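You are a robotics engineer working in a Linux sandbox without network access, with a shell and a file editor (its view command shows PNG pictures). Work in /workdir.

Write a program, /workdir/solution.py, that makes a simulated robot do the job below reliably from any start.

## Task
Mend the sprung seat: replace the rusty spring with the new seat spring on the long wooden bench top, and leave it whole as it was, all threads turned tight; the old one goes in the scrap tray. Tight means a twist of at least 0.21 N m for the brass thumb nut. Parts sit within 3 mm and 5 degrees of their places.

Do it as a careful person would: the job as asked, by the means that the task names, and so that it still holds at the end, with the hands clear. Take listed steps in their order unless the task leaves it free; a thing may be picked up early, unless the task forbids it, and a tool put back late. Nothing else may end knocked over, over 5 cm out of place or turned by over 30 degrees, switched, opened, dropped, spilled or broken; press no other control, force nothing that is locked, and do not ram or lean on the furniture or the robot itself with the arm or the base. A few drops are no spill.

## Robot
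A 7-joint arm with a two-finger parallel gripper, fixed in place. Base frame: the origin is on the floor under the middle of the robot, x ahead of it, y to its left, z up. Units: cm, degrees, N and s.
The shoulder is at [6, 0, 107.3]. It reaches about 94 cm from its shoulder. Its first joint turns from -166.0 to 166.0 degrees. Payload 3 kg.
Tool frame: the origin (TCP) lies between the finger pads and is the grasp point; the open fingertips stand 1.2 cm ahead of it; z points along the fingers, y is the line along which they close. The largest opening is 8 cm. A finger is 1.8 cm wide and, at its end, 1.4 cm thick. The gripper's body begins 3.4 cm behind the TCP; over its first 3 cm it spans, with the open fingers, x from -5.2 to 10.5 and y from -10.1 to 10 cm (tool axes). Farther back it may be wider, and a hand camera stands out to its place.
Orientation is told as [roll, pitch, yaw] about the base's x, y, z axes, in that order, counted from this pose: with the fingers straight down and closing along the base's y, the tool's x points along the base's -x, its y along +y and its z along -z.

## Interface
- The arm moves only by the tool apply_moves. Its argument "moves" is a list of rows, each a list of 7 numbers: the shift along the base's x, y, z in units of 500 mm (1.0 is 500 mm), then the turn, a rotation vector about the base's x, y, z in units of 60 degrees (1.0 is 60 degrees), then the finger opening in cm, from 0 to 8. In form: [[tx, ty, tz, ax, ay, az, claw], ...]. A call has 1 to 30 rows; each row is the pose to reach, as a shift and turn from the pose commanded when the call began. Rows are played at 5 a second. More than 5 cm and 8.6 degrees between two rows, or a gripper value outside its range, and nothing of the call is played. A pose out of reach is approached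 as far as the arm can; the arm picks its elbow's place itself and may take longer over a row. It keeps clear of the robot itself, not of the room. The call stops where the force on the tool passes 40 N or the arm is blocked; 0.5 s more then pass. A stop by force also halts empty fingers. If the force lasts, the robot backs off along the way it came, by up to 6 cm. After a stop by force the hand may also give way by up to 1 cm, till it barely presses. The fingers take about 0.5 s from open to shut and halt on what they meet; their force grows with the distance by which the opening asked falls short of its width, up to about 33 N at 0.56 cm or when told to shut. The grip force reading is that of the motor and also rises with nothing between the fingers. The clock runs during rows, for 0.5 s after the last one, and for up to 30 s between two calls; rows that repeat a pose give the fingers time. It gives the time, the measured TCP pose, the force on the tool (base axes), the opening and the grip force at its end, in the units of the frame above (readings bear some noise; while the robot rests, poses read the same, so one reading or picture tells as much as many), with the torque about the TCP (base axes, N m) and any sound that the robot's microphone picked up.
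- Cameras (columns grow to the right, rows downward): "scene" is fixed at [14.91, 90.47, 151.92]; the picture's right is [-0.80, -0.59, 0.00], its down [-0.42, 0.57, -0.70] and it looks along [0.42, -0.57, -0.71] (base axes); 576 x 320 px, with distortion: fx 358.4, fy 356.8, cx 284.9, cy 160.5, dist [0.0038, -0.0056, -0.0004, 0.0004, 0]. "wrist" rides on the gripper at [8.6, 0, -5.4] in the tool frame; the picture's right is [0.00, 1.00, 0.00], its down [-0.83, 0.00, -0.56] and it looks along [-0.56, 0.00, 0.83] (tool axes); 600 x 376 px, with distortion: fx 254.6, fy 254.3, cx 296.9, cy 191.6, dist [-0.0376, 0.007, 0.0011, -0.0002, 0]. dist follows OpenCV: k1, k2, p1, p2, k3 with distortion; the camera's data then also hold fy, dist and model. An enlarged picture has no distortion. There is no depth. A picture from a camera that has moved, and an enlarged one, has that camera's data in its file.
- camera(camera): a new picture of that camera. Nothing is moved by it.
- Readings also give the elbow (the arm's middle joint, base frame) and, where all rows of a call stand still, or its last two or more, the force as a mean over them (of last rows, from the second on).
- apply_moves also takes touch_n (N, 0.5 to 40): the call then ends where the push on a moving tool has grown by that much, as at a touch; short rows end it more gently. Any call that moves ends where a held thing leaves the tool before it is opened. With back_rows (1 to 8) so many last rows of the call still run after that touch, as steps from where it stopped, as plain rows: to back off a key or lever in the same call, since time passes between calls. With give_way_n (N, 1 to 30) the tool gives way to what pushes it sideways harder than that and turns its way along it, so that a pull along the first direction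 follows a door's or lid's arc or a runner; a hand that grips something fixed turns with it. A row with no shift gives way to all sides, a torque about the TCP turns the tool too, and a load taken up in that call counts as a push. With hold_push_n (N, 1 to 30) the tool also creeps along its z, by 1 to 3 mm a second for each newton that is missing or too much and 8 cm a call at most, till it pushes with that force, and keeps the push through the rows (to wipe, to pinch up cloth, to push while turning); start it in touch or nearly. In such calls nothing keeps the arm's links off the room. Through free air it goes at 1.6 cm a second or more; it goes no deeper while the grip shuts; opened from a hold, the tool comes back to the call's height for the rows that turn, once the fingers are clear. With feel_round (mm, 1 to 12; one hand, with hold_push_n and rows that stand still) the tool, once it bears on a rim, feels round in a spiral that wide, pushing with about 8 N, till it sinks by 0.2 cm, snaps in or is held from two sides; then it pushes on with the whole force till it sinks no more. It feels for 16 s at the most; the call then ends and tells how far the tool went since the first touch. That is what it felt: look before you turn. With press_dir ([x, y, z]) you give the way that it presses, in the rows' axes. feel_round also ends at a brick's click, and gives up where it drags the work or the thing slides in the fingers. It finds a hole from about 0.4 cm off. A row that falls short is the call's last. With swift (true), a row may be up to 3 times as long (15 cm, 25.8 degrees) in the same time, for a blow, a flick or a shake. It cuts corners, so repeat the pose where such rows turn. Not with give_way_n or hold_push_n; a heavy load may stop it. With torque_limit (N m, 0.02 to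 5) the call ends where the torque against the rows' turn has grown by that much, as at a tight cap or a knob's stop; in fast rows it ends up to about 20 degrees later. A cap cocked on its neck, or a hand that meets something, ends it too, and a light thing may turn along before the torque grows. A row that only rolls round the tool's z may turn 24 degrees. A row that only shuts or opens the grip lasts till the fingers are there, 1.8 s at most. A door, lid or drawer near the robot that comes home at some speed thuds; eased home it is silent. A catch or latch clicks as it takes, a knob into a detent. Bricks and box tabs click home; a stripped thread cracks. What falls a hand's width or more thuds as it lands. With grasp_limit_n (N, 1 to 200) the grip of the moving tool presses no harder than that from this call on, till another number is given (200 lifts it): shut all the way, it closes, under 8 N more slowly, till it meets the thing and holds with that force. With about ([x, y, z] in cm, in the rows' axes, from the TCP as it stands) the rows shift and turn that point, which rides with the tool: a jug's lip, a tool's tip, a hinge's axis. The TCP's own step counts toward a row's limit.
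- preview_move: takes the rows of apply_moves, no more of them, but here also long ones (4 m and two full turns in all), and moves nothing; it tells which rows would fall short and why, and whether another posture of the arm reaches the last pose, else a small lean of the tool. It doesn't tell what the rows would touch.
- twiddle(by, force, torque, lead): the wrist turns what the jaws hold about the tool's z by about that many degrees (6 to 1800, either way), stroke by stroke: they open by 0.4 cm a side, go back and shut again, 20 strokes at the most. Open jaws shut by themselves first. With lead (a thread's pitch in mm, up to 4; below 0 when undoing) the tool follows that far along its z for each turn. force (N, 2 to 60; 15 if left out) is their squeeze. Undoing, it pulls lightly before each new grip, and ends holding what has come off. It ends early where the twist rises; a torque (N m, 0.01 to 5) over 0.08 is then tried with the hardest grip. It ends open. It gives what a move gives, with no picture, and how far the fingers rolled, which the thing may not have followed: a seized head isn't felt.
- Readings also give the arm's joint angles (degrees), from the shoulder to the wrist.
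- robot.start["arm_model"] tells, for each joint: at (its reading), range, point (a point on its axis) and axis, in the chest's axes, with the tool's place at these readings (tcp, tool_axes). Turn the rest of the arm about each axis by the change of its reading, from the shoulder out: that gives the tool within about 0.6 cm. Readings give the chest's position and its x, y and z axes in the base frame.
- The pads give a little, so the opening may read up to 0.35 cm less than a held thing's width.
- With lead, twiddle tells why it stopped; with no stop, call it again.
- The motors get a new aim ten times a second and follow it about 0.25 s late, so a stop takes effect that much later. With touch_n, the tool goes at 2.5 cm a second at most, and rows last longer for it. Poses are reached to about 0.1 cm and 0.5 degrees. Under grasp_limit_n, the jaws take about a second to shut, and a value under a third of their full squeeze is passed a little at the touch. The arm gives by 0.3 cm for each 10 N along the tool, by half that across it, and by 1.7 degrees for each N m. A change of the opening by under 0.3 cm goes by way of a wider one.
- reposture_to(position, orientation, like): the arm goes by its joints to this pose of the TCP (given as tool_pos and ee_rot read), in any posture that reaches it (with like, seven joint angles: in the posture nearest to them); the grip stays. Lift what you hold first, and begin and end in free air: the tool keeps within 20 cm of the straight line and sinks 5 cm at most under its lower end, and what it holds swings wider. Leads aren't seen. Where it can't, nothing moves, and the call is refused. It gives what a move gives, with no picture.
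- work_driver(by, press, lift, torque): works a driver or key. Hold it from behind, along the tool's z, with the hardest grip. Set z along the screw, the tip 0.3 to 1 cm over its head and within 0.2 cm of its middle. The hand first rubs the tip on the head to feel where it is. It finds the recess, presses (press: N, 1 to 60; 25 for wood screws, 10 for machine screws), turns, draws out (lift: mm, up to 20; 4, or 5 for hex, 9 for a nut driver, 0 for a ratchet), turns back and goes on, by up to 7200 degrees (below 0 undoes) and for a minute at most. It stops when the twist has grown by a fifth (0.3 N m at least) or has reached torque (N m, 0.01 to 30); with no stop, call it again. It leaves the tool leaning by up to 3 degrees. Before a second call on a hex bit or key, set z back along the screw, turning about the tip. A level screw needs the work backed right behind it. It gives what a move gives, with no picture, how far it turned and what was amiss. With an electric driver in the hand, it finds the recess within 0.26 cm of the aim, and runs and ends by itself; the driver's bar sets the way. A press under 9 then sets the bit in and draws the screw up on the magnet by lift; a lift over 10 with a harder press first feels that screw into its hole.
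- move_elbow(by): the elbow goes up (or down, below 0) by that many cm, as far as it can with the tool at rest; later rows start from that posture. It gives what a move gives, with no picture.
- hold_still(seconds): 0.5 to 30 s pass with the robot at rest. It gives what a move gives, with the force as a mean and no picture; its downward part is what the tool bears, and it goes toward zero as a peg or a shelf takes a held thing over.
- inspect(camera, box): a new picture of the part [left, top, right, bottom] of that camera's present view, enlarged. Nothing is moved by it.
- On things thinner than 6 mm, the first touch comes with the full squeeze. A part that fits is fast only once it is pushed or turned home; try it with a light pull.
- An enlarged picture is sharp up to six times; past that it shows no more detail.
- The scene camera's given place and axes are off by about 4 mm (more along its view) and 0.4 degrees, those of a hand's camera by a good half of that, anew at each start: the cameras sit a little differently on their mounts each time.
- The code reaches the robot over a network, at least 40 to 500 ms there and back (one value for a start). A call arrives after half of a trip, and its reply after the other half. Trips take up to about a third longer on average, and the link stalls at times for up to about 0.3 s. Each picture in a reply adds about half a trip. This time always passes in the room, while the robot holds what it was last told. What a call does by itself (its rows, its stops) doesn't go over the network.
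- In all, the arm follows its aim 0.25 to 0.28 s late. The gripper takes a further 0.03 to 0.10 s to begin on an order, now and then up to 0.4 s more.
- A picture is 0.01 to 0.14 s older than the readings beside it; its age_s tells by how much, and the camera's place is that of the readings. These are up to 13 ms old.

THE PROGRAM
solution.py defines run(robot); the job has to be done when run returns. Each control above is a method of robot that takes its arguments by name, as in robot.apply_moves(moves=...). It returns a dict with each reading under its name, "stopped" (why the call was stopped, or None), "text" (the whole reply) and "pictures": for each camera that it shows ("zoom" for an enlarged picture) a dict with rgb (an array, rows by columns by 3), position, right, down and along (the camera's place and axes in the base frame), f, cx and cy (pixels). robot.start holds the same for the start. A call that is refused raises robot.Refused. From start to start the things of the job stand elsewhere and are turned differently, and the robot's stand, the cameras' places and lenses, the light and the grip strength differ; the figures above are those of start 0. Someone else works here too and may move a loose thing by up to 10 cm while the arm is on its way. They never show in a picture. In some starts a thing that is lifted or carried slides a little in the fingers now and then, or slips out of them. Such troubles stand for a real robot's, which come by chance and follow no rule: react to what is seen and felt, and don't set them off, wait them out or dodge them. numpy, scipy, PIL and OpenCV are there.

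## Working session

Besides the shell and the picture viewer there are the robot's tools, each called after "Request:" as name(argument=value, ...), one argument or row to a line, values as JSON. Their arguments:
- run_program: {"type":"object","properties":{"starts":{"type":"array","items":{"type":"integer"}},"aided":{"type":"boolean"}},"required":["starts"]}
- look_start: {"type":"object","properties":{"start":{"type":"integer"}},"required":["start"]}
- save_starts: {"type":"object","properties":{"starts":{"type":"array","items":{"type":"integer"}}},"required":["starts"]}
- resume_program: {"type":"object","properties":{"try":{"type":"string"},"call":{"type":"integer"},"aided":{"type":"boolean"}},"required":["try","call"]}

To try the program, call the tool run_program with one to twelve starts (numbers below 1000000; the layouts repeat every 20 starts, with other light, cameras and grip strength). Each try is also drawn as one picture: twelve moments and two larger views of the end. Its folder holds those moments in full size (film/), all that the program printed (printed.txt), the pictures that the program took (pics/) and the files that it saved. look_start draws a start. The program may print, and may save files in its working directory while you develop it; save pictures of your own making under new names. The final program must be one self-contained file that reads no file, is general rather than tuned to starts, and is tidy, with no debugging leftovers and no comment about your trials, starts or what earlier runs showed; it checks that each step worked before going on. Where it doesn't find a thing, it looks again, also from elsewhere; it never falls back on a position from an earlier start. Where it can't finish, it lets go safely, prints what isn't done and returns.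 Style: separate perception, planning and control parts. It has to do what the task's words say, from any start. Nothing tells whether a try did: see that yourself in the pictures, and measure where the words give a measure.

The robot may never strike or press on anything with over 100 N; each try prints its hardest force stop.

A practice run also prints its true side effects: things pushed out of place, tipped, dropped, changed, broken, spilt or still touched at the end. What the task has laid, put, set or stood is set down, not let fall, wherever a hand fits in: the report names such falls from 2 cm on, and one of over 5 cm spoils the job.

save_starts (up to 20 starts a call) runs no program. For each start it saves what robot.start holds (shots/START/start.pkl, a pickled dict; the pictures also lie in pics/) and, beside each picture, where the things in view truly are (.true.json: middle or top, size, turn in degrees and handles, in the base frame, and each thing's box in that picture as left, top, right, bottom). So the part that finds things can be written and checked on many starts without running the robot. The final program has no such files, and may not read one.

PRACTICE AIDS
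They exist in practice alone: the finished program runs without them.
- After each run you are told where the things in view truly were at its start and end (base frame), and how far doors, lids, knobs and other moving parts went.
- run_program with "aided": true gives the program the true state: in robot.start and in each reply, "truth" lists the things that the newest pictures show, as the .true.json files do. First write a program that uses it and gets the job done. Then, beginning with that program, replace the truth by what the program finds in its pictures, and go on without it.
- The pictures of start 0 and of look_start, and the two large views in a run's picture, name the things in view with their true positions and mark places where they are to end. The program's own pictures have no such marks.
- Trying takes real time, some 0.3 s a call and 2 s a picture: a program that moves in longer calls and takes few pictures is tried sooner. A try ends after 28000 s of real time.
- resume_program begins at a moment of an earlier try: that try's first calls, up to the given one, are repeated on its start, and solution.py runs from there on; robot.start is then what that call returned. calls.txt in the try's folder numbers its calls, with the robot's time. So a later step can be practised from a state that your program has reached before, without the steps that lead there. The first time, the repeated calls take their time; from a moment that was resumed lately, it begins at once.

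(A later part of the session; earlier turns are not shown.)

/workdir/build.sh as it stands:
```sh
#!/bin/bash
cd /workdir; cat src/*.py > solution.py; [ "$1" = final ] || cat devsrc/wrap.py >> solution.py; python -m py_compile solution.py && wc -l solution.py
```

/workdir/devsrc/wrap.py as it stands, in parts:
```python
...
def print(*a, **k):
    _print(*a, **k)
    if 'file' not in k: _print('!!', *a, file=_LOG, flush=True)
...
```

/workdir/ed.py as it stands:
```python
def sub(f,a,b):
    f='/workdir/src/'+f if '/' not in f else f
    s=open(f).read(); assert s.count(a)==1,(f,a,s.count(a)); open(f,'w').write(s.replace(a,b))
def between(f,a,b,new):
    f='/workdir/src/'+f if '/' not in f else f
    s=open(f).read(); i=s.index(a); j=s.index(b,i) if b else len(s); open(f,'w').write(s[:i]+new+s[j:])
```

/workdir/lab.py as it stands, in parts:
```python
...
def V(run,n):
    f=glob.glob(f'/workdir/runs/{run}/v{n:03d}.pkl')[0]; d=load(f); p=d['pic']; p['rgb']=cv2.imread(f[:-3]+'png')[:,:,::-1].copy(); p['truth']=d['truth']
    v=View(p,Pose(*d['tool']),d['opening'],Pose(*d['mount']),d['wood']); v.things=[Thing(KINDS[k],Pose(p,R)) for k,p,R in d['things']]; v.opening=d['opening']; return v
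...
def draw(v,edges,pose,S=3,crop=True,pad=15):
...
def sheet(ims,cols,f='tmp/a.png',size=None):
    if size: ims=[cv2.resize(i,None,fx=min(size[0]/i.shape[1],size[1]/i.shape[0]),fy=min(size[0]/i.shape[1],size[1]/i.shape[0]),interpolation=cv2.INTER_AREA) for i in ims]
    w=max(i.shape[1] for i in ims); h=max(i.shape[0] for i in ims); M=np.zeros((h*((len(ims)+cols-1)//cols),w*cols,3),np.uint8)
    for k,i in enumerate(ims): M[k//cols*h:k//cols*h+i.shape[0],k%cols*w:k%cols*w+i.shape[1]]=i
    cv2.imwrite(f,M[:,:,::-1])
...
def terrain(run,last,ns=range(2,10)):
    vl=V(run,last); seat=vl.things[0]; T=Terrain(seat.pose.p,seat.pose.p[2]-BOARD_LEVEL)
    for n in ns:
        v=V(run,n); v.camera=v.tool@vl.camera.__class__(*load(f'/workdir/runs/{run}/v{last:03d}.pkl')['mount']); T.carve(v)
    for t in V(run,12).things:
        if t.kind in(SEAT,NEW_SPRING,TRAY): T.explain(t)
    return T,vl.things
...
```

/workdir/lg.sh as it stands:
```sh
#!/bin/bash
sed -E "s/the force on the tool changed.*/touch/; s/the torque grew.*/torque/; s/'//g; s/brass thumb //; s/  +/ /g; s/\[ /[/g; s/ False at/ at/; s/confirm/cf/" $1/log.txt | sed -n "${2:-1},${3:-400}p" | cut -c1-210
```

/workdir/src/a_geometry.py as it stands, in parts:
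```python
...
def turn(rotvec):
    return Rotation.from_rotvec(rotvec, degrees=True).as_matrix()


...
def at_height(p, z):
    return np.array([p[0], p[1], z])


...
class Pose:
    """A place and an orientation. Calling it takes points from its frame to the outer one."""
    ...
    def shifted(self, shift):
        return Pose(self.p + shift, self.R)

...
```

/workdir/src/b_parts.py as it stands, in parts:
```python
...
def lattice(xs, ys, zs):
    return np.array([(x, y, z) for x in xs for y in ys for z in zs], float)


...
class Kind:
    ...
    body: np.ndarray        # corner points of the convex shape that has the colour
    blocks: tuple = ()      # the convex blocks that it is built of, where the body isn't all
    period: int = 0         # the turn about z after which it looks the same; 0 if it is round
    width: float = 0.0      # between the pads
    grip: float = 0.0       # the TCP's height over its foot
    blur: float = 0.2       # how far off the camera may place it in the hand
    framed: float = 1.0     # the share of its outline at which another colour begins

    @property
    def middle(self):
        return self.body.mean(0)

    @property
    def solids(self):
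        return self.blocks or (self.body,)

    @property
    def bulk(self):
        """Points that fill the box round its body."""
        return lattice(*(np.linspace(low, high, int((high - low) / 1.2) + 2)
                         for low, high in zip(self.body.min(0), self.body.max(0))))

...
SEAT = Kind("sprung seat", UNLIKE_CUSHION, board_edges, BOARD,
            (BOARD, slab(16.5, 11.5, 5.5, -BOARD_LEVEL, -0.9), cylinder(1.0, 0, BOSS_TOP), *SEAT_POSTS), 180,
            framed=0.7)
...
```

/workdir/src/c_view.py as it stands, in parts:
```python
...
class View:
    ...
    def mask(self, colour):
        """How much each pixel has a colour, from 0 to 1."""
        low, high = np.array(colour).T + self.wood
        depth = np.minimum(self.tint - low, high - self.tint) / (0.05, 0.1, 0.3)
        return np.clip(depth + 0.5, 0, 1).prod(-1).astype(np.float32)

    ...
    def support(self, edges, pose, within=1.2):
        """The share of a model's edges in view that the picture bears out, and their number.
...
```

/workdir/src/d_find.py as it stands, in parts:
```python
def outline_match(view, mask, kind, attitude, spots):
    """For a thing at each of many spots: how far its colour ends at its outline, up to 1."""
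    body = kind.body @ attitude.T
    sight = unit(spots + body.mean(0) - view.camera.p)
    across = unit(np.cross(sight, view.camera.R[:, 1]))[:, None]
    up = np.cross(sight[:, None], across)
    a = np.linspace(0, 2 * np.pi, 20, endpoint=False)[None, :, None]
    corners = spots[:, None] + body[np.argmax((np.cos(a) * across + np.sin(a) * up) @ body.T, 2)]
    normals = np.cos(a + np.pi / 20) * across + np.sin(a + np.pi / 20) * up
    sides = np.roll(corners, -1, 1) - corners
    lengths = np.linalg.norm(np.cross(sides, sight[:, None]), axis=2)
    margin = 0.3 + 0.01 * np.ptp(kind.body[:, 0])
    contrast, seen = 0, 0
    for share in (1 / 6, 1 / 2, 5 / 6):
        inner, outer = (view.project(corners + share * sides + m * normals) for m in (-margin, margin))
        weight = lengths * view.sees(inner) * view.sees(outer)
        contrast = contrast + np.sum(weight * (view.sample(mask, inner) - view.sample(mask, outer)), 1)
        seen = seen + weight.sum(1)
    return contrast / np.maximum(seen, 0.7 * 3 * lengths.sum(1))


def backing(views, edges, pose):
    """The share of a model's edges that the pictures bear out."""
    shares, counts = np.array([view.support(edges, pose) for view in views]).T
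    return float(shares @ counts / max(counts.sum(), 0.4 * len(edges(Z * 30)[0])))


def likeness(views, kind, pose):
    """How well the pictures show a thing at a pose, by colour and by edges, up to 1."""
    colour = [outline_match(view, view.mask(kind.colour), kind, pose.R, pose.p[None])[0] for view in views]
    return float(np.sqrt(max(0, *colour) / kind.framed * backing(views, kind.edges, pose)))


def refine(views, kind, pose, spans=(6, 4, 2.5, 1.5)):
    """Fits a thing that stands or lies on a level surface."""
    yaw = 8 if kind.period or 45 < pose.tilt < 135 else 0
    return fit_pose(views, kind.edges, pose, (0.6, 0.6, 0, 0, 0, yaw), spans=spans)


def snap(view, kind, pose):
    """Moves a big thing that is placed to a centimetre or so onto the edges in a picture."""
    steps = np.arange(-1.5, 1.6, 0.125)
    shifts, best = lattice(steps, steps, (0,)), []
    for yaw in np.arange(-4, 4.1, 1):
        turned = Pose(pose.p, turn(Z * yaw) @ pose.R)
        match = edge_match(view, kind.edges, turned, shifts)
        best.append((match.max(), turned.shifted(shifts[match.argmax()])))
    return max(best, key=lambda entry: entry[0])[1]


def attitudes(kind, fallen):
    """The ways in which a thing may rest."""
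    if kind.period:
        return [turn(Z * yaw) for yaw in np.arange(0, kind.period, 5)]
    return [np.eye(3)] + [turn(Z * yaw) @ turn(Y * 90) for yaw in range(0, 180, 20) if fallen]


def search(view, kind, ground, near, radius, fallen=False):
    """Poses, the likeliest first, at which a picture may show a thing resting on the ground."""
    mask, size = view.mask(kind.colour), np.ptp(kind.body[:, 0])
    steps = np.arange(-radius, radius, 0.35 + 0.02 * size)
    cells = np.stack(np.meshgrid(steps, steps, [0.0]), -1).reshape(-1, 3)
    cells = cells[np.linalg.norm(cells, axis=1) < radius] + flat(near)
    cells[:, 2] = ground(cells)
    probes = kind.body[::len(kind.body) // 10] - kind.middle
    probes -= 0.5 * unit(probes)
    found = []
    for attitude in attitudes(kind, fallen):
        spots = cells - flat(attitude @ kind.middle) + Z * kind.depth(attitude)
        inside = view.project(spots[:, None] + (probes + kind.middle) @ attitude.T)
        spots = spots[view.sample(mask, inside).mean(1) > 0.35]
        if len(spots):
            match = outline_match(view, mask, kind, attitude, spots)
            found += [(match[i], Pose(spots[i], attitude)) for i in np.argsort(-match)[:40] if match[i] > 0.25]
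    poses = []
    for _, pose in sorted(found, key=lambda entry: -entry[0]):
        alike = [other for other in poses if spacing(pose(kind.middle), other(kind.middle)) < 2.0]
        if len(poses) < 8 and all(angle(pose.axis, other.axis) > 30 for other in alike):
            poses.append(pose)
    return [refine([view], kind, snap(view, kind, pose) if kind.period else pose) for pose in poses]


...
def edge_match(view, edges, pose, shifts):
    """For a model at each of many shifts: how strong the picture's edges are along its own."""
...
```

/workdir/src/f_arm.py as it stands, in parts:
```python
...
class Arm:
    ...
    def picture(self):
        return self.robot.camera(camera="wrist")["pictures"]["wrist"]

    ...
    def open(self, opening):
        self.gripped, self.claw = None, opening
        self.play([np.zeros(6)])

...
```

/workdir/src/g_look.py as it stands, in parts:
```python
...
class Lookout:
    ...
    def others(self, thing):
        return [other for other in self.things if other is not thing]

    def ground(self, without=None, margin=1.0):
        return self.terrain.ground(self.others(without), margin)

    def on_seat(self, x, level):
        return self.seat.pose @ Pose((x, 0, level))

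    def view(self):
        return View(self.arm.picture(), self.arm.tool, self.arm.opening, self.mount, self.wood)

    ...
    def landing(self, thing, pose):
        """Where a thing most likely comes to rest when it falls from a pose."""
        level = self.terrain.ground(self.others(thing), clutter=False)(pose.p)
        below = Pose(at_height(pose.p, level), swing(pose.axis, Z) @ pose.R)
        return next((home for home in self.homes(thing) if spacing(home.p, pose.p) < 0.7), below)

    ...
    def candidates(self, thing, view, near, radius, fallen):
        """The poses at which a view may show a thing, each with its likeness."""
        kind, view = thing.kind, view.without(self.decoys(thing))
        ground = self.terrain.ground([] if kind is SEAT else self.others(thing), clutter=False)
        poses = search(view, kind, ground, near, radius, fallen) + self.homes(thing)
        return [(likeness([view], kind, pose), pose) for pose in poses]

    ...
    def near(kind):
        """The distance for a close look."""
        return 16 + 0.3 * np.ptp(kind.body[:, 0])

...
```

View /workdir/tmp/a.png

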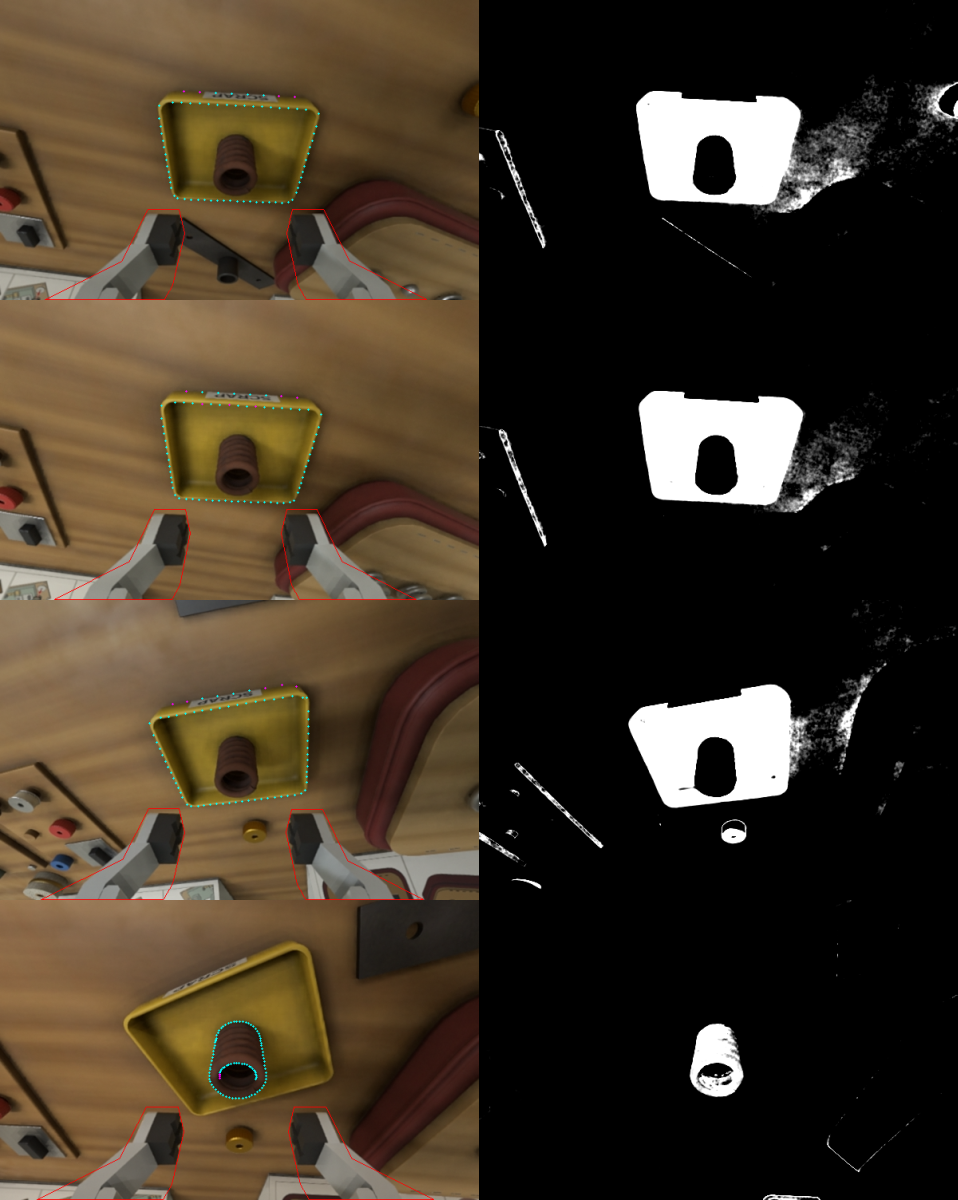

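```bash
cd /workdir; cat > /tmp/e1.py <<'EOF'
import sys; sys.path.insert(0,'/workdir')
from ed import *
between('d_find.py','def snap(','def attitudes(','''def snap(view, kind, pose):
    """Moves a roughly placed thing onto the edges in a picture."""
    steps = np.arange(-12, 13) / 8 if kind.period else np.arange(-8, 9) / 12
    shifts, best = lattice(steps, steps, (0,)), []
    for yaw in range(-4, 5) if kind.period else range(-12, 13, 4) if pose.tilt > 45 else (0,):
        turned = Pose(pose(kind.middle), turn(Z * yaw) @ pose.R) @ Pose(-kind.middle)
        match = edge_match(view, kind.edges, turned, shifts)
        best.append((match.max(), turned.shifted(shifts[match.argmax()])))
    return max(best, key=lambda entry: entry[0])[1]


''')
sub('d_find.py','snap(view, kind, pose) if kind.period else pose) for pose in poses]','snap(view, kind, pose)) for pose in poses]')
sub('d_find.py','''    mask, size = view.mask(kind.colour), np.ptp(kind.body[:, 0])
    steps = np.arange(-radius, radius, 0.35 + 0.02 * size)''','''    mask, steps = view.mask(kind.colour), np.arange(-radius, radius, 0.35 + 0.02 * kind.length)''')
sub('d_find.py','0.01 * np.ptp(kind.body[:, 0])','0.01 * kind.length')
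sub('g_look.py','0.3 * np.ptp(kind.body[:, 0])','0.3 * kind.length')
sub('b_parts.py','''    @property
    def solids(self):''','''    @property
    def length(self):
        return np.ptp(self.body[:, 0])

    @property
    def solids(self):''')
sub('g_look.py','''    def on_seat(self''','''    def support(self, thing):
        """The ground on which a thing may rest: the bench, and the bigger things."""
        bigger = [other for other in self.things if other.kind.length > thing.kind.length]
        return self.terrain.ground(bigger, clutter=False)

    def on_seat(self''')
sub('g_look.py','''        level = self.terrain.ground(self.others(thing), clutter=False)(pose.p)
        below = Pose(at_height(pose.p, level), swing''','''        below = Pose(at_height(pose.p, self.support(thing)(pose.p)), swing''')
sub('g_look.py','''        ground = self.terrain.ground([] if kind is SEAT else self.others(thing), clutter=False)
        poses = search(view, kind, ground, near''','''        poses = search(view, kind, self.support(thing), near''')
EOF
python /tmp/e1.py; time python t25.py '019_*' 2
```

```text
brass thumb nut 39 1.0 time 0.8388216495513916 best wrong [0.59 0.64 0.69]
mounting bar 42 1.0 time 2.375140428543091 best wrong [0.36 0.4  0.46]
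scrap tray 16 1.0 time 1.2840068340301514 best wrong [0.38 0.48 0.49]
rusty spring 29 1.0 time 0.7952244281768799 best wrong [0.39 0.46 0.48]
new seat spring 19 1.0 time 1.0075647830963135 best wrong [0.48 0.58 0.61]
real	2m20.893s
user	2m25.412s
sys	0m5.026s
```

```bash
cd /workdir; ./build.sh
```

```text
1571 solution.py
```

Request:
run_program(
  starts=[29,33,35,14,16,40,41,42,43,44,45,48],
  aided=true,
)

```text
start 29: the program ran to its end; ended at 670 s after 336 calls; force stops 0; side effects: none; picture: runs/021_start29/film.png
truly, at the start (base frame, cm): sprung seat middle [60.1, 3.6, 80.4], turned -87.0 degrees; seat spring middle [59.6, 12.1, 82.1], turned -87.0 degrees; seat spring middle [65.8, 26.2, 76.5], turned -147.0 degrees; seat spring middle [60.5, -4.9, 82.1], turned -87.0 degrees; mounting bar middle [60.1, 3.6, 86.2], turned -87.0 degrees; brass thumb nut middle [59.6, 12.1, 86.0], turned -87.0 degrees; brass thumb nut middle [60.5, -4.9, 86.0], turned -87.0 degrees; rusty spring middle [60.1, 3.6, 82.1], turned -87.0 degrees; scrap tray top [60.6, -26.3, 74.4], turned -94.0 degrees
truly, at the end (base frame, cm): sprung seat middle [60.0, 3.6, 80.4], turned -87.0 degrees; seat spring middle [59.6, 12.1, 82.1], turned -87.0 degrees; seat spring middle [60.1, 3.6, 82.1], turned -144.0 degrees; seat spring middle [60.5, -4.9, 82.1], turned -87.0 degrees; mounting bar middle [42.0, -4.4, 75.6], turned -87.0 degrees; brass thumb nut middle [46.0, -22.4, 74.9], turned -6.0 degrees; rusty spring middle [60.6, -26.2, 76.9], turned -64.0 degrees; scrap tray top [60.6, -26.3, 74.4], turned -94.0 degrees; tension spring middle [39.7, 11.5, 74.9], turned -103.0 degrees; scrap tray middle [60.6, -26.3, 75.2], turned -94.0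 degrees; leaflet middle [84.9, 1.0, 87.3], turned -90.0 degrees
put the bar back: it can't be put on from this grip
put the bar back: it can't be put on from this grip
put the bar back: it can't be put on from this grip
put the bar back: it can't be put on from this grip
put the bar back: it can't be put on from this grip
put the bar back: it can't be put on from this grip
Stopped: it went wrong again and again. Not done: put the bar back; screw the first nut on; screw the second nut on; tighten the first nut; tighten the second nut; check the work.

start 33: the program ran to its end; ended at 848 s after 348 calls; force stops 0; side effects: none; picture: runs/021_start33/film.png
truly, at the start (base frame, cm): sprung seat middle [57.4, 3.3, 80.4], turned -91.0 degrees; seat spring middle [57.6, 11.8, 82.1], turned -91.0 degrees; seat spring middle [60.0, 33.1, 76.5], turned -6.0 degrees; seat spring middle [57.2, -5.2, 82.1], turned -91.0 degrees; mounting bar middle [57.4, 3.3, 86.2], turned -91.0 degrees; brass thumb nut middle [57.6, 11.8, 86.0], turned -91.0 degrees; brass thumb nut middle [57.2, -5.2, 86.0], turned -91.0 degrees; rusty spring middle [57.4, 3.3, 82.1], turned -91.0 degrees; scrap tray top [59.0, -27.4, 74.4], turned -73.0 degrees; tension spring middle [39.7, 11.5, 74.9], turned -103.0 degrees
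truly, at the end (base frame, cm): sprung seat middle [57.4, 3.3, 80.4], turned -91.0 degrees; seat spring middle [57.5, 11.8, 82.1], turned -91.0 degrees; seat spring middle [57.4, 3.3, 82.1], turned -8.0 degrees; seat spring middle [57.2, -5.2, 82.1], turned -91.0 degrees; mounting bar middle [39.4, -6.6, 75.6], turned -91.0 degrees; brass thumb nut middle [45.3, -24.6, 74.9], turned -14.0 degrees; rusty spring middle [59.0, -27.1, 76.9], turned -123.0 degrees; scrap tray top [59.0, -27.5, 74.4], turned -73.0 degrees; tension spring middle [39.7, 11.5, 74.9], turned -103.0 degrees; scrap tray middle [59.0, -27.5, 75.2], turned -73.0 degrees; leaflet middle [81.3, -6.0, 87.3], turned -89.0 degrees
put the bar back: it can't be put on from this grip
put the bar back: it can't be put on from this grip
put the bar back: it can't be put on from this grip
put the bar back: it can't be put on from this grip
put the bar back: it can't be put on from this grip
put the bar back: it can't be put on from this grip
Stopped: it went wrong again and again. Not done: put the bar back; screw the first nut on; screw the second nut on; tighten the first nut; tighten the second nut; check the work.

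start 35: the program ran to its end; ended at 713 s after 351 calls; force stops 0; side effects: none; picture: runs/021_start35/film.png
truly, at the start (base frame, cm): sprung seat middle [57.6, 17.3, 80.4], turned -97.0 degrees; seat spring middle [58.7, 25.8, 82.1], turned -97.0 degrees; seat spring middle [62.0, 39.2, 76.5], turned -87.0 degrees; seat spring middle [56.5, 8.9, 82.1], turned -97.0 degrees; mounting bar middle [57.6, 17.3, 86.2], turned -97.0 degrees; brass thumb nut middle [58.7, 25.8, 86.0], turned -97.0 degrees; brass thumb nut middle [56.5, 8.9, 86.0], turned -97.0 degrees; rusty spring middle [57.6, 17.3, 82.1], turned -97.0 degrees; scrap tray top [50.3, -13.5, 74.4], turned -66.0 degrees; tension spring middle [39.7, 21.5, 74.9], turned -103.0 degrees
truly, at the end (base frame, cm): sprung seat middle [57.6, 17.3, 80.4], turned -97.0 degrees; seat spring middle [58.7, 25.8, 82.1], turned -97.0 degrees; seat spring middle [57.7, 17.3, 82.1], turned -82.0 degrees; seat spring middle [56.5, 8.9, 82.1], turned -97.0 degrees; mounting bar middle [51.7, 41.4, 75.6], turned 32.0 degrees; brass thumb nut middle [37.6, 29.3, 74.9], turned -17.0 degrees; brass thumb nut middle [63.6, -12.6, 74.9], turned -15.0 degrees; tension spring middle [39.7, 21.5, 74.9], turned -103.0 degrees; leaflet middle [84.6, 12.2, 87.3], turned -95.0 degrees
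fit the new spring: it is no longer where it was
put the bar back: it can't be put on from this grip
put the bar back: it slipped out of the fingers
put the bar back: it can't be put on from this grip
put the bar back: it slipped out of the fingers
put the bar back: it can't be put on from this grip
put the bar back: it can't be put on from this grip
Stopped: it went wrong again and again. Not done: put the bar back; screw the first nut on; screw the second nut on; tighten the first nut; tighten the second nut; check the work.

start 14: the program ran to its end; ended at 716 s after 358 calls; force stops 0; side effects: none; picture: runs/021_start14/film.png
truly, at the start (base frame, cm): sprung seat middle [65.3, 19.7, 80.4], turned -79.0 degrees; seat spring middle [63.6, 28.0, 82.1], turned -79.0 degrees; seat spring middle [49.5, 56.2, 76.5], turned 150.0 degrees; seat spring middle [66.9, 11.4, 82.1], turned -79.0 degrees; mounting bar middle [65.3, 19.7, 86.2], turned -79.0 degrees; brass thumb nut middle [63.6, 28.0, 86.0], turned -79.0 degrees; brass thumb nut middle [66.9, 11.4, 86.0], turned -79.0 degrees; rusty spring middle [65.3, 19.7, 82.1], turned -79.0 degrees; scrap tray top [68.1, -9.6, 74.4], turned -100.0 degrees; tension spring middle [44.7, 26.5, 74.9], turned -103.0 degrees
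truly, at the end (base frame, cm): sprung seat middle [65.3, 19.7, 80.4], turned -79.0 degrees; seat spring middle [65.3, 19.7, 82.1], turned -179.0 degrees; seat spring middle [66.9, 11.3, 82.1], turned -79.0 degrees; mounting bar middle [51.3, -8.3, 75.6], turned -79.0 degrees; brass thumb nut middle [43.3, 17.7, 74.9], turned 0.0 degrees; brass thumb nut middle [45.2, 9.6, 74.9], turned 3.0 degrees; rusty spring middle [68.1, -9.6, 76.9], turned -60.0 degrees; scrap tray top [68.1, -9.6, 74.4], turned -100.0 degrees; scrap tray middle [68.1, -9.6, 75.2], turned -100.0 degrees; tension nut middle [63.5, -33.5, 75.6], turned -90.0 degrees; parts block middle [64.7, -36.8, 74.8], turned -90.0 degrees; bay cover plate middle [70.9, -34.3, 75.5], turned -90.0 degrees; tension spring middle [44.7, 26.5, 74.9], turned -103.0 degrees
put the bar back: it can't be put on from this grip
put the bar back: it can't be put on from this grip
put the bar back: it slipped out of the fingers
put the bar back: it can't be put on from this grip
put the bar back: it can't be put on from this grip
put the bar back: it can't be put on from this grip
Stopped: it went wrong again and again. Not done: put the bar back; screw the first nut on; screw the second nut on; tighten the first nut; tighten the second nut; check the work.

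start 16: the program ran to its end; ended at 784 s after 362 calls; force stops 0; side effects: none; picture: runs/021_start16/film.png
truly, at the start (base frame, cm): sprung seat middle [60.3, 34.8, 80.4], turned -89.0 degrees; seat spring middle [60.1, 43.3, 82.1], turned -89.0 degrees; seat spring middle [57.0, 67.2, 76.5], turned 50.0 degrees; seat spring middle [60.5, 26.3, 82.1], turned -89.0 degrees; mounting bar middle [60.3, 34.8, 86.2], turned -89.0 degrees; brass thumb nut middle [60.1, 43.3, 86.0], turned -89.0 degrees; brass thumb nut middle [60.5, 26.3, 86.0], turned -89.0 degrees; rusty spring middle [60.3, 34.8, 82.1], turned -89.0 degrees; scrap tray top [53.8, 6.6, 74.4], turned -91.0 degrees; scrap tray middle [53.8, 6.6, 75.2], turned -91.0 degrees; large bobbin middle [52.7, -18.5, 76.1], turned -90.0 degrees; tension nut middle [58.5, -18.5, 75.6], turned -90.0 degrees; tension spring middle [39.7, 41.5, 74.9], turned -103.0 degrees
truly, at the end (base frame, cm): sprung seat middle [60.3, 34.8, 80.4], turned -88.0 degrees; seat spring middle [60.0, 43.3, 82.1], turned -88.0 degrees; seat spring middle [60.2, 34.8, 82.1], turned 12.0 degrees; seat spring middle [60.5, 26.3, 82.1], turned -88.0 degrees; mounting bar middle [34.4, 48.8, 75.6], turned -114.0 degrees; brass thumb nut middle [38.2, 32.7, 74.9], turned -10.0 degrees; brass thumb nut middle [38.3, 24.8, 74.9], turned -6.0 degrees; rusty spring middle [53.8, 6.6, 76.9], turned -111.0 degrees; scrap tray top [53.8, 6.6, 74.4], turned -91.0 degrees; tension spring middle [39.7, 41.5, 74.9], turned -103.0 degrees
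put the bar back: it can't be put on from this grip
put the bar back: it can't be put on from this grip
put the bar back: it can't be put on from this grip
put the bar back: it can't be put on from this grip
put the bar back: it can't be put on from this grip
put the bar back: it can't be put on from this grip
Stopped: it went wrong again and again. Not done: put the bar back; screw the first nut on; screw the second nut on; tighten the first nut; tighten the second nut; check the work.

start 40: the program ran to its end; ended at 731 s after 338 calls; force stops 0; side effects: none; picture: runs/021_start40/film.png
truly, at the start (base frame, cm): sprung seat middle [67.6, 40.2, 80.4], turned -96.0 degrees; seat spring middle [68.4, 48.6, 82.1], turned -96.0 degrees; seat spring middle [48.7, 66.4, 76.5], turned 142.0 degrees; seat spring middle [66.7, 31.7, 82.1], turned -96.0 degrees; mounting bar middle [67.6, 40.2, 86.2], turned -96.0 degrees; brass thumb nut middle [68.4, 48.6, 86.0], turned -96.0 degrees; brass thumb nut middle [66.7, 31.7, 86.0], turned -96.0 degrees; rusty spring middle [67.6, 40.2, 82.1], turned -96.0 degrees; scrap tray top [57.7, 11.7, 74.4], turned -57.0 degrees
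truly, at the end (base frame, cm): sprung seat middle [67.6, 40.2, 80.4], turned -96.0 degrees; seat spring middle [68.4, 48.6, 82.1], turned -96.0 degrees; seat spring middle [67.6, 40.1, 82.1], turned 157.0 degrees; seat spring middle [66.7, 31.7, 82.1], turned -96.0 degrees; mounting bar middle [51.6, 54.2, 75.6], turned -96.0 degrees; brass thumb nut middle [45.5, 38.2, 74.9], turned -21.0 degrees; brass thumb nut middle [43.7, 30.2, 74.9], turned -14.0 degrees; rusty spring middle [57.7, 11.7, 76.9], turned -127.0 degrees; tension spring middle [44.7, 46.5, 74.9], turned -103.0 degrees; leaflet middle [92.3, 39.1, 87.3], turned -90.0 degrees; scrap tray middle [57.7, 11.7, 75.2], turned -57.0 degrees
put the bar back: it can't be put on from this grip
put the bar back: it can't be put on from this grip
put the bar back: it can't be put on from this grip
put the bar back: it can't be put on from this grip
put the bar back: it can't be put on from this grip
put the bar back: it can't be put on from this grip
Stopped: it went wrong again and again. Not done: put the bar back; screw the first nut on; screw the second nut on; tighten the first nut; tighten the second nut; check the work.

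start 41: the program ran to its end; ended at 646 s after 347 calls; force stops 0; side effects: none; picture: runs/021_start41/film.png
truly, at the start (base frame, cm): sprung seat middle [60.4, 9.5, 80.4], turned -86.0 degrees; seat spring middle [59.8, 17.9, 82.1], turned -86.0 degrees; seat spring middle [72.8, 35.9, 76.5], turned 115.0 degrees; seat spring middle [61.0, 1.0, 82.1], turned -86.0 degrees; mounting bar middle [60.4, 9.5, 86.2], turned -86.0 degrees; brass thumb nut middle [59.8, 17.9, 86.0], turned -86.0 degrees; brass thumb nut middle [61.0, 1.0, 86.0], turned -86.0 degrees; rusty spring middle [60.4, 9.5, 82.1], turned -86.0 degrees; scrap tray top [64.7, -19.3, 74.4], turned -58.0 degrees; tension spring middle [44.7, 16.5, 74.9], turned -103.0 degrees; scrap tray middle [64.7, -19.3, 75.2], turned -58.0 degrees
truly, at the end (base frame, cm): sprung seat middle [60.4, 9.5, 80.4], turned -86.0 degrees; seat spring middle [59.8, 17.9, 82.1], turned -86.0 degrees; seat spring middle [60.4, 9.5, 82.1], turned 119.0 degrees; seat spring middle [61.0, 1.0, 82.1], turned -86.0 degrees; mounting bar middle [44.4, 1.4, 75.6], turned -86.0 degrees; brass thumb nut middle [56.4, 37.5, 74.9], turned -11.0 degrees; brass thumb nut middle [46.3, -16.6, 74.9], turned -8.0 degrees; rusty spring middle [64.7, -19.3, 76.9], turned -58.0 degrees; scrap tray top [64.7, -19.3, 74.4], turned -58.0 degrees; tension spring middle [44.7, 16.5, 74.9], turned -103.0 degrees; scrap tray middle [64.7, -19.3, 75.2], turned -58.0 degrees; leaflet middle [88.8, 5.6, 87.3], turned -95.0 degrees
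put the bar back: it can't be put on from this grip
put the bar back: it can't be put on from this grip
put the bar back: it can't be put on from this grip
put the bar back: it can't be put on from this grip
put the bar back: it can't be put on from this grip
put the bar back: it can't be put on from this grip
Stopped: it went wrong again and again. Not done: put the bar back; screw the first nut on; screw the second nut on; tighten the first nut; tighten the second nut; check the work.

start 42: the program ran to its end; ended at 650 s after 346 calls; force stops 0; side effects: none; picture: runs/021_start42/film.png
truly, at the start (base frame, cm): sprung seat middle [63.2, 11.1, 80.4], turned -93.0 degrees; seat spring middle [63.6, 19.6, 82.1], turned -93.0 degrees; seat spring middle [64.3, 36.3, 76.5], turned 111.0 degrees; seat spring middle [62.8, 2.6, 82.1], turned -93.0 degrees; mounting bar middle [63.2, 11.1, 86.2], turned -93.0 degrees; brass thumb nut middle [63.6, 19.6, 86.0], turned -93.0 degrees; brass thumb nut middle [62.8, 2.6, 86.0], turned -93.0 degrees; rusty spring middle [63.2, 11.1, 82.1], turned -93.0 degrees; scrap tray top [69.7, -20.2, 74.4], turned -95.0 degrees; tension spring middle [44.7, 16.5, 74.9], turned -103.0 degrees; scrap tray middle [69.7, -20.2, 75.2], turned -95.0 degrees
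truly, at the end (base frame, cm): sprung seat middle [63.1, 11.1, 80.4], turned -92.0 degrees; seat spring middle [63.5, 19.6, 82.1], turned -92.0 degrees; seat spring middle [63.2, 11.2, 82.1], turned 109.0 degrees; seat spring middle [62.8, 2.6, 82.1], turned -92.0 degrees; mounting bar middle [43.2, -7.0, 75.6], turned 88.0 degrees; brass thumb nut middle [41.1, 25.1, 74.9], turned -13.0 degrees; brass thumb nut middle [57.2, -16.7, 74.9], turned -8.0 degrees; rusty spring middle [69.7, -20.1, 76.9], turned -125.0 degrees; scrap tray top [69.7, -20.2, 74.4], turned -95.0 degrees; tension spring middle [44.7, 16.5, 74.9], turned -103.0 degrees; scrap tray middle [69.7, -20.2, 75.2], turned -95.0 degrees; tension nut middle [63.5, -43.5, 75.6], turned -90.0 degrees
put the bar back: it can't be put on from this grip
put the bar back: it can't be put on from this grip
put the bar back: it slipped out of the fingers
put the bar back: it can't be put on from this grip
put the bar back: it is no longer where it was
put the bar back: it can't be put on from this grip
Stopped: it went wrong again and again. Not done: put the bar back; screw the first nut on; screw the second nut on; tighten the first nut; tighten the second nut; check the work.

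start 43: the program ran to its end; ended at 1035 s after 517 calls; force stops 0; side effects: none; picture: runs/021_start43/film.png
truly, at the start (base frame, cm): sprung seat middle [59.5, 15.5, 80.4], turned -93.0 degrees; seat spring middle [59.9, 24.0, 82.1], turned -93.0 degrees; seat spring middle [50.6, 39.5, 76.5], turned 180.0 degrees; seat spring middle [59.1, 7.0, 82.1], turned -93.0 degrees; mounting bar middle [59.5, 15.5, 86.2], turned -93.0 degrees; brass thumb nut middle [59.9, 24.0, 86.0], turned -93.0 degrees; brass thumb nut middle [59.1, 7.0, 86.0], turned -93.0 degrees; rusty spring middle [59.5, 15.5, 82.1], turned -93.0 degrees; scrap tray top [55.3, -11.9, 74.4], turned -122.0 degrees; scrap tray middle [55.3, -11.9, 75.2], turned -122.0 degrees; tension spring middle [39.7, 21.5, 74.9], turned -103.0 degrees
truly, at the end (base frame, cm): sprung seat middle [59.4, 15.5, 80.4], turned -93.0 degrees; seat spring middle [59.9, 24.0, 82.1], turned -93.0 degrees; seat spring middle [59.5, 15.5, 82.1], turned 177.0 degrees; seat spring middle [59.0, 7.0, 82.1], turned -93.0 degrees; mounting bar middle [59.5, 15.5, 86.2], turned -93.0 degrees; brass thumb nut middle [59.8, 24.0, 86.0], turned -44.0 degrees; brass thumb nut middle [59.0, 7.0, 86.0], turned -46.0 degrees; rusty spring middle [55.3, -11.9, 76.9], turned -122.0 degrees; scrap tray top [55.4, -11.9, 74.4], turned -122.0 degrees; tension spring middle [39.7, 21.5, 74.9], turned -103.0 degrees; scrap tray middle [55.4, -11.9, 75.2], turned -122.0 degrees; leaflet middle [87.5, 19.6, 87.3], turned -92.0 degrees
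put the bar back: it can't be put on from this grip
put the bar back: it can't be put on from this grip
put the bar back: it can't be put on from this grip
put the bar back: it can't be put on from this grip
put the bar back: it is no longer where it was
The seat is mended.

start 44: the program ran to its end; ended at 701 s after 363 calls; force stops 0; side effects: none; picture: runs/021_start44/film.png
truly, at the start (base frame, cm): sprung seat middle [57.4, 23.8, 80.4], turned -98.0 degrees; seat spring middle [58.6, 32.2, 82.1], turned -98.0 degrees; seat spring middle [58.4, 45.6, 76.5], turned -7.0 degrees; seat spring middle [56.2, 15.4, 82.1], turned -98.0 degrees; mounting bar middle [57.4, 23.8, 86.2], turned -98.0 degrees; brass thumb nut middle [58.6, 32.2, 86.0], turned -98.0 degrees; brass thumb nut middle [56.2, 15.4, 86.0], turned -98.0 degrees; rusty spring middle [57.4, 23.8, 82.1], turned -98.0 degrees; scrap tray top [65.5, -8.8, 74.4], turned -101.0 degrees; tension spring middle [39.7, 26.5, 74.9], turned -103.0 degrees; leaflet middle [85.4, 17.8, 87.3], turned -86.0 degrees; scrap tray middle [65.5, -8.8, 75.2], turned -101.0 degrees
truly, at the end (base frame, cm): sprung seat middle [57.4, 23.8, 80.4], turned -98.0 degrees; seat spring middle [58.6, 32.2, 82.1], turned -98.0 degrees; seat spring middle [57.3, 23.9, 82.1], turned -36.0 degrees; seat spring middle [56.2, 15.4, 82.1], turned -98.0 degrees; mounting bar middle [33.6, 25.9, 75.6], turned -73.0 degrees; brass thumb nut middle [37.1, 35.8, 74.9], turned -18.0 degrees; rusty spring middle [65.4, -8.8, 76.9], turned -121.0 degrees; scrap tray top [65.6, -8.8, 74.4], turned -101.0 degrees; tension spring middle [39.7, 26.5, 74.9], turned -103.0 degrees
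put the bar back: it can't be put on from this grip
put the bar back: it can't be put on from this grip
put the bar back: it can't be put on from this grip
put the bar back: it can't be put on from this grip
put the bar back: it slipped out of the fingers
put the bar back: it can't be put on from this grip
Stopped: it went wrong again and again. Not done: put the bar back; screw the first nut on; screw the second nut on; tighten the first nut; tighten the second nut; check the work.

start 45: the program ran to its end; ended at 774 s after 351 calls; force stops 0; side effects: none; picture: runs/021_start45/film.png
truly, at the start (base frame, cm): sprung seat middle [60.6, 13.1, 80.4], turned -102.0 degrees; seat spring middle [62.4, 21.5, 82.1], turned -102.0 degrees; seat spring middle [65.8, 40.9, 76.5], turned 119.0 degrees; seat spring middle [58.8, 4.8, 82.1], turned -102.0 degrees; mounting bar middle [60.6, 13.1, 86.2], turned -102.0 degrees; brass thumb nut middle [62.4, 21.5, 86.0], turned -102.0 degrees; brass thumb nut middle [58.8, 4.8, 86.0], turned -102.0 degrees; rusty spring middle [60.6, 13.1, 82.1], turned -102.0 degrees; scrap tray top [65.0, -20.5, 74.4], turned -61.0 degrees; tension spring middle [39.7, 16.5, 74.9], turned -103.0 degrees
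truly, at the end (base frame, cm): sprung seat middle [60.6, 13.2, 80.4], turned -102.0 degrees; seat spring middle [62.4, 21.5, 82.1], turned -102.0 degrees; seat spring middle [60.7, 13.1, 82.1], turned 116.0 degrees; seat spring middle [58.9, 4.8, 82.1], turned -102.0 degrees; mounting bar middle [54.6, 37.2, 75.6], turned -152.0 degrees; brass thumb nut middle [40.6, 25.1, 74.9], turned -15.0 degrees; brass thumb nut middle [50.7, -14.9, 74.9], turned -23.0 degrees; rusty spring middle [65.0, -20.6, 76.9], turned -122.0 degrees; scrap tray top [65.0, -20.5, 74.4], turned -61.0 degrees; tension spring middle [39.7, 16.5, 74.9], turned -103.0 degrees; leaflet middle [87.4, 9.7, 87.3], turned -91.0 degrees
put the bar back: it can't be put on from this grip
put the bar back: it can't be put on from this grip
put the bar back: it can't be put on from this grip
put the bar back: it can't be put on from this grip
put the bar back: it can't be put on from this grip
put the bar back: it can't be put on from this grip
Stopped: it went wrong again and again. Not done: put the bar back; screw the first nut on; screw the second nut on; tighten the first nut; tighten the second nut; check the work.

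start 48: the program ran to its end; ended at 724 s after 368 calls; force stops 0; side effects: none; picture: runs/021_start48/film.png
truly, at the start (base frame, cm): sprung seat middle [56.0, 26.3, 80.4], turned -98.0 degrees; seat spring middle [57.2, 34.7, 82.1], turned -98.0 degrees; seat spring middle [55.9, 51.4, 76.5], turned -152.0 degrees; seat spring middle [54.7, 17.9, 82.1], turned -98.0 degrees; mounting bar middle [56.0, 26.3, 86.2], turned -98.0 degrees; brass thumb nut middle [57.2, 34.7, 86.0], turned -98.0 degrees; brass thumb nut middle [54.7, 17.9, 86.0], turned -98.0 degrees; rusty spring middle [56.0, 26.3, 82.1], turned -98.0 degrees; scrap tray top [58.0, -12.1, 74.4], turned -108.0 degrees; tension spring middle [39.7, 26.5, 74.9], turned -103.0 degrees
truly, at the end (base frame, cm): sprung seat middle [56.0, 26.3, 80.4], turned -98.0 degrees; seat spring middle [57.2, 34.7, 82.1], turned -98.0 degrees; seat spring middle [54.7, 17.9, 82.1], turned -98.0 degrees; mounting bar middle [46.0, 50.2, 75.6], turned -123.0 degrees; brass thumb nut middle [36.0, 36.2, 74.9], turned -16.0 degrees; brass thumb nut middle [47.9, -1.7, 74.9], turned -18.0 degrees; rusty spring middle [58.0, -12.1, 76.9], turned -118.0 degrees; scrap tray top [58.0, -12.1, 74.4], turned -108.0 degrees; tension spring middle [39.7, 26.5, 74.9], turned -103.0 degrees
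put the bar back: it can't be put on from this grip
put the bar back: it can't be put on from this grip
put the bar back: it can't be put on from this grip
put the bar back: it can't be put on from this grip
put the bar back: it can't be put on from this grip
put the bar back: it can't be put on from this grip
Stopped: it went wrong again and again. Not done: put the bar back; screw the first nut on; screw the second nut on; tighten the first nut; tighten the second nut; check the work.
```

```bash
cd /workdir; ./lg.sh runs/021_start29 | sed -n '/put the bar back/,$p' | head -24; grep -h "SEAT NOT" runs/021_*/log.txt | awk '{print $NF}' | sort -n | awk '{a[NR]=$1} END{print NR, a[1], a[int(NR/2)], a[NR]}'
```

```text
 389.7 == put the bar back
 393.9 v53 cf mounting bar True 0.88 at[42.08 -4.47 75.54] tilt0/0 err[-0.02 -0.07 -0.06] dyaw-0.1
 396.4 v54 cf mounting bar True 0.88 at[42.09 -4.44 75.54] tilt0/0 err[-0.01 -0.04 -0.06] dyaw-0.0
 401.0 v55 take mounting bar held [-0.08 -0. 2.12] op 3.29 stance [0. 0. 3.] free [0.03 -0.01 -0.02] 0.0 0.87 at[42.09 -4.43 75.54] tilt0/0 err[-0.01 -0.03 -0.06] dyaw-0.2
 403.4 v56 grip [-0. 0. -0.] -0.0 0.84 at[42.13 -4.47 78.41] tilt0/0 err[0.03 0.03 -0.09] dyaw-0.1
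 414.9 v57 grip [-0. 0.01 0.01] 0.0 0.87 at[59.98 3.6 89.86] tilt0/0 err[-0.02 -0. -0.04] dyaw-0.1
 414.9 v57 SEAT NOT IN PLACE [-0.08 0.02 0. ] 0.2762947004550467
!! put the bar back: it cant be put on from this grip
 416.4 v58 grip [-0. 0. 0.] -0.0 0.87 at[59.97 3.6 89.86] tilt0/0 err[-0.03 -0. -0.04] dyaw-0.1
 428.1 v59 grip [-0. -0. -0.] -0.0 0.73 at[42.07 -4.41 77.55] tilt0/0 err[-0.03 -0.01 -0.05] dyaw-0.1
 431.7 move {touch_n: 6.0} [41.98, -4.39, 76.05] [0.1, 0.1, 2.6] F [-0.4, 0.3, -4.7] T -0.01 op 3.29 row 13: touch
 432.8 move {touch_n: 6.0} [41.99, -4.4, 76.06] [0.1, 0.1, 2.7] F [-0.2, -0.1, -5.1] T 0.05 op 3.29 row 2: touch
 432.8 v60 grip [0.01 -0.01 -0. ] 0.0 0.86 at[42.07 -4.39 75.54] tilt0/0 err[0.07 0.01 -0.06] dyaw-0.1
 432.8 lowered -0.02 off [0.02 0.01 -0. ]
 435.8 v61 cf mounting bar True 0.89 at[42.04 -4.39 75.54] tilt0/0 err[0.04 0.01 -0.06] dyaw-0.0
 440.6 v63 cf mounting bar True 0.89 at[42.04 -4.37 75.54] tilt0/0 err[0.04 0.03 -0.06] dyaw-0.1
 443.0 v64 cf mounting bar True 0.86 at[42.05 -4.41 75.54] tilt0/0 err[0.05 -0.01 -0.06] dyaw-0.0
 447.6 v65 take mounting bar held [-0.03 0.01 2.11] op 3.28 stance [0. 0. 3.] free [0.01 -0.01 -0. ] 0.0 0.87 at[42. -4.41 75.54] tilt0/0 err[-0. -0.01 -0.06] dyaw-0.1
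 449.8 v66 grip [-0. 0. -0.] -0.0 0.73 at[42.04 -4.42 77.62] tilt0/0 err[-0.06 -0.02 -0.08] dyaw-0.1
 461.4 v67 grip [-0. 0. 0.] 0.0 0.87 at[60.07 3.59 89.8 ] tilt0/0 err[-0.03 -0.01 -0.1 ] dyaw-0.1
 461.4 v67 SEAT NOT IN PLACE [-0.08 0.05 0. ] 0.21112487611007597
!! put the bar back: it cant be put on from this grip
 463.0 v68 grip [0. 0. -0.] 0.0 0.87 at[60.07 3.58 89.81] tilt0/0 err[-0.03 -0.02 -0.09] dyaw-0.1
 474.7 v69 grip [0. -0. -0.] -0.0 0.74 at[41.99 -4.44 77.61] tilt0/0 err[-0.01 -0.04 -0.09] dyaw-0.1
64 0.115376976677897 0.22695667649315301 0.6331783820912287
```

```bash
cd /workdir; grep -h "SEAT NOT" runs/021_*/log.txt | sort -k9 | awk '$NF>0.3' | cut -c1-100; cat > t26.py <<'EOF'
from lab import *
ims=[]
for run,n in(('021_start29',57),('021_start29',52),('021_start41',None),('021_start40',None)):
    if n is None: n=int(re.search(r'v(\d+) SEAT NOT',open(f'runs/{run}/log.txt').read())[1])
    v=V(run,n); T=v.things[0].pose
    print(backing([v],board_edges,refine([v],SEAT,T)),likeness([v],SEAT,T))
    ims+=[draw(v,board_edges,T,2,crop=False)]
sheet(ims,2,size=(600,376))
EOF
python t26.py
```

```text
 623.3 v96 SEAT NOT IN PLACE [0.02 0.69 0.  ] 0.6331783820912287
0.2762947004550467 0.0
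0.8577146840051306 0.8305281495829827
0.22514312107380835 0.0008847734211585319
0.25253750955389576 0.029283382711780985
```

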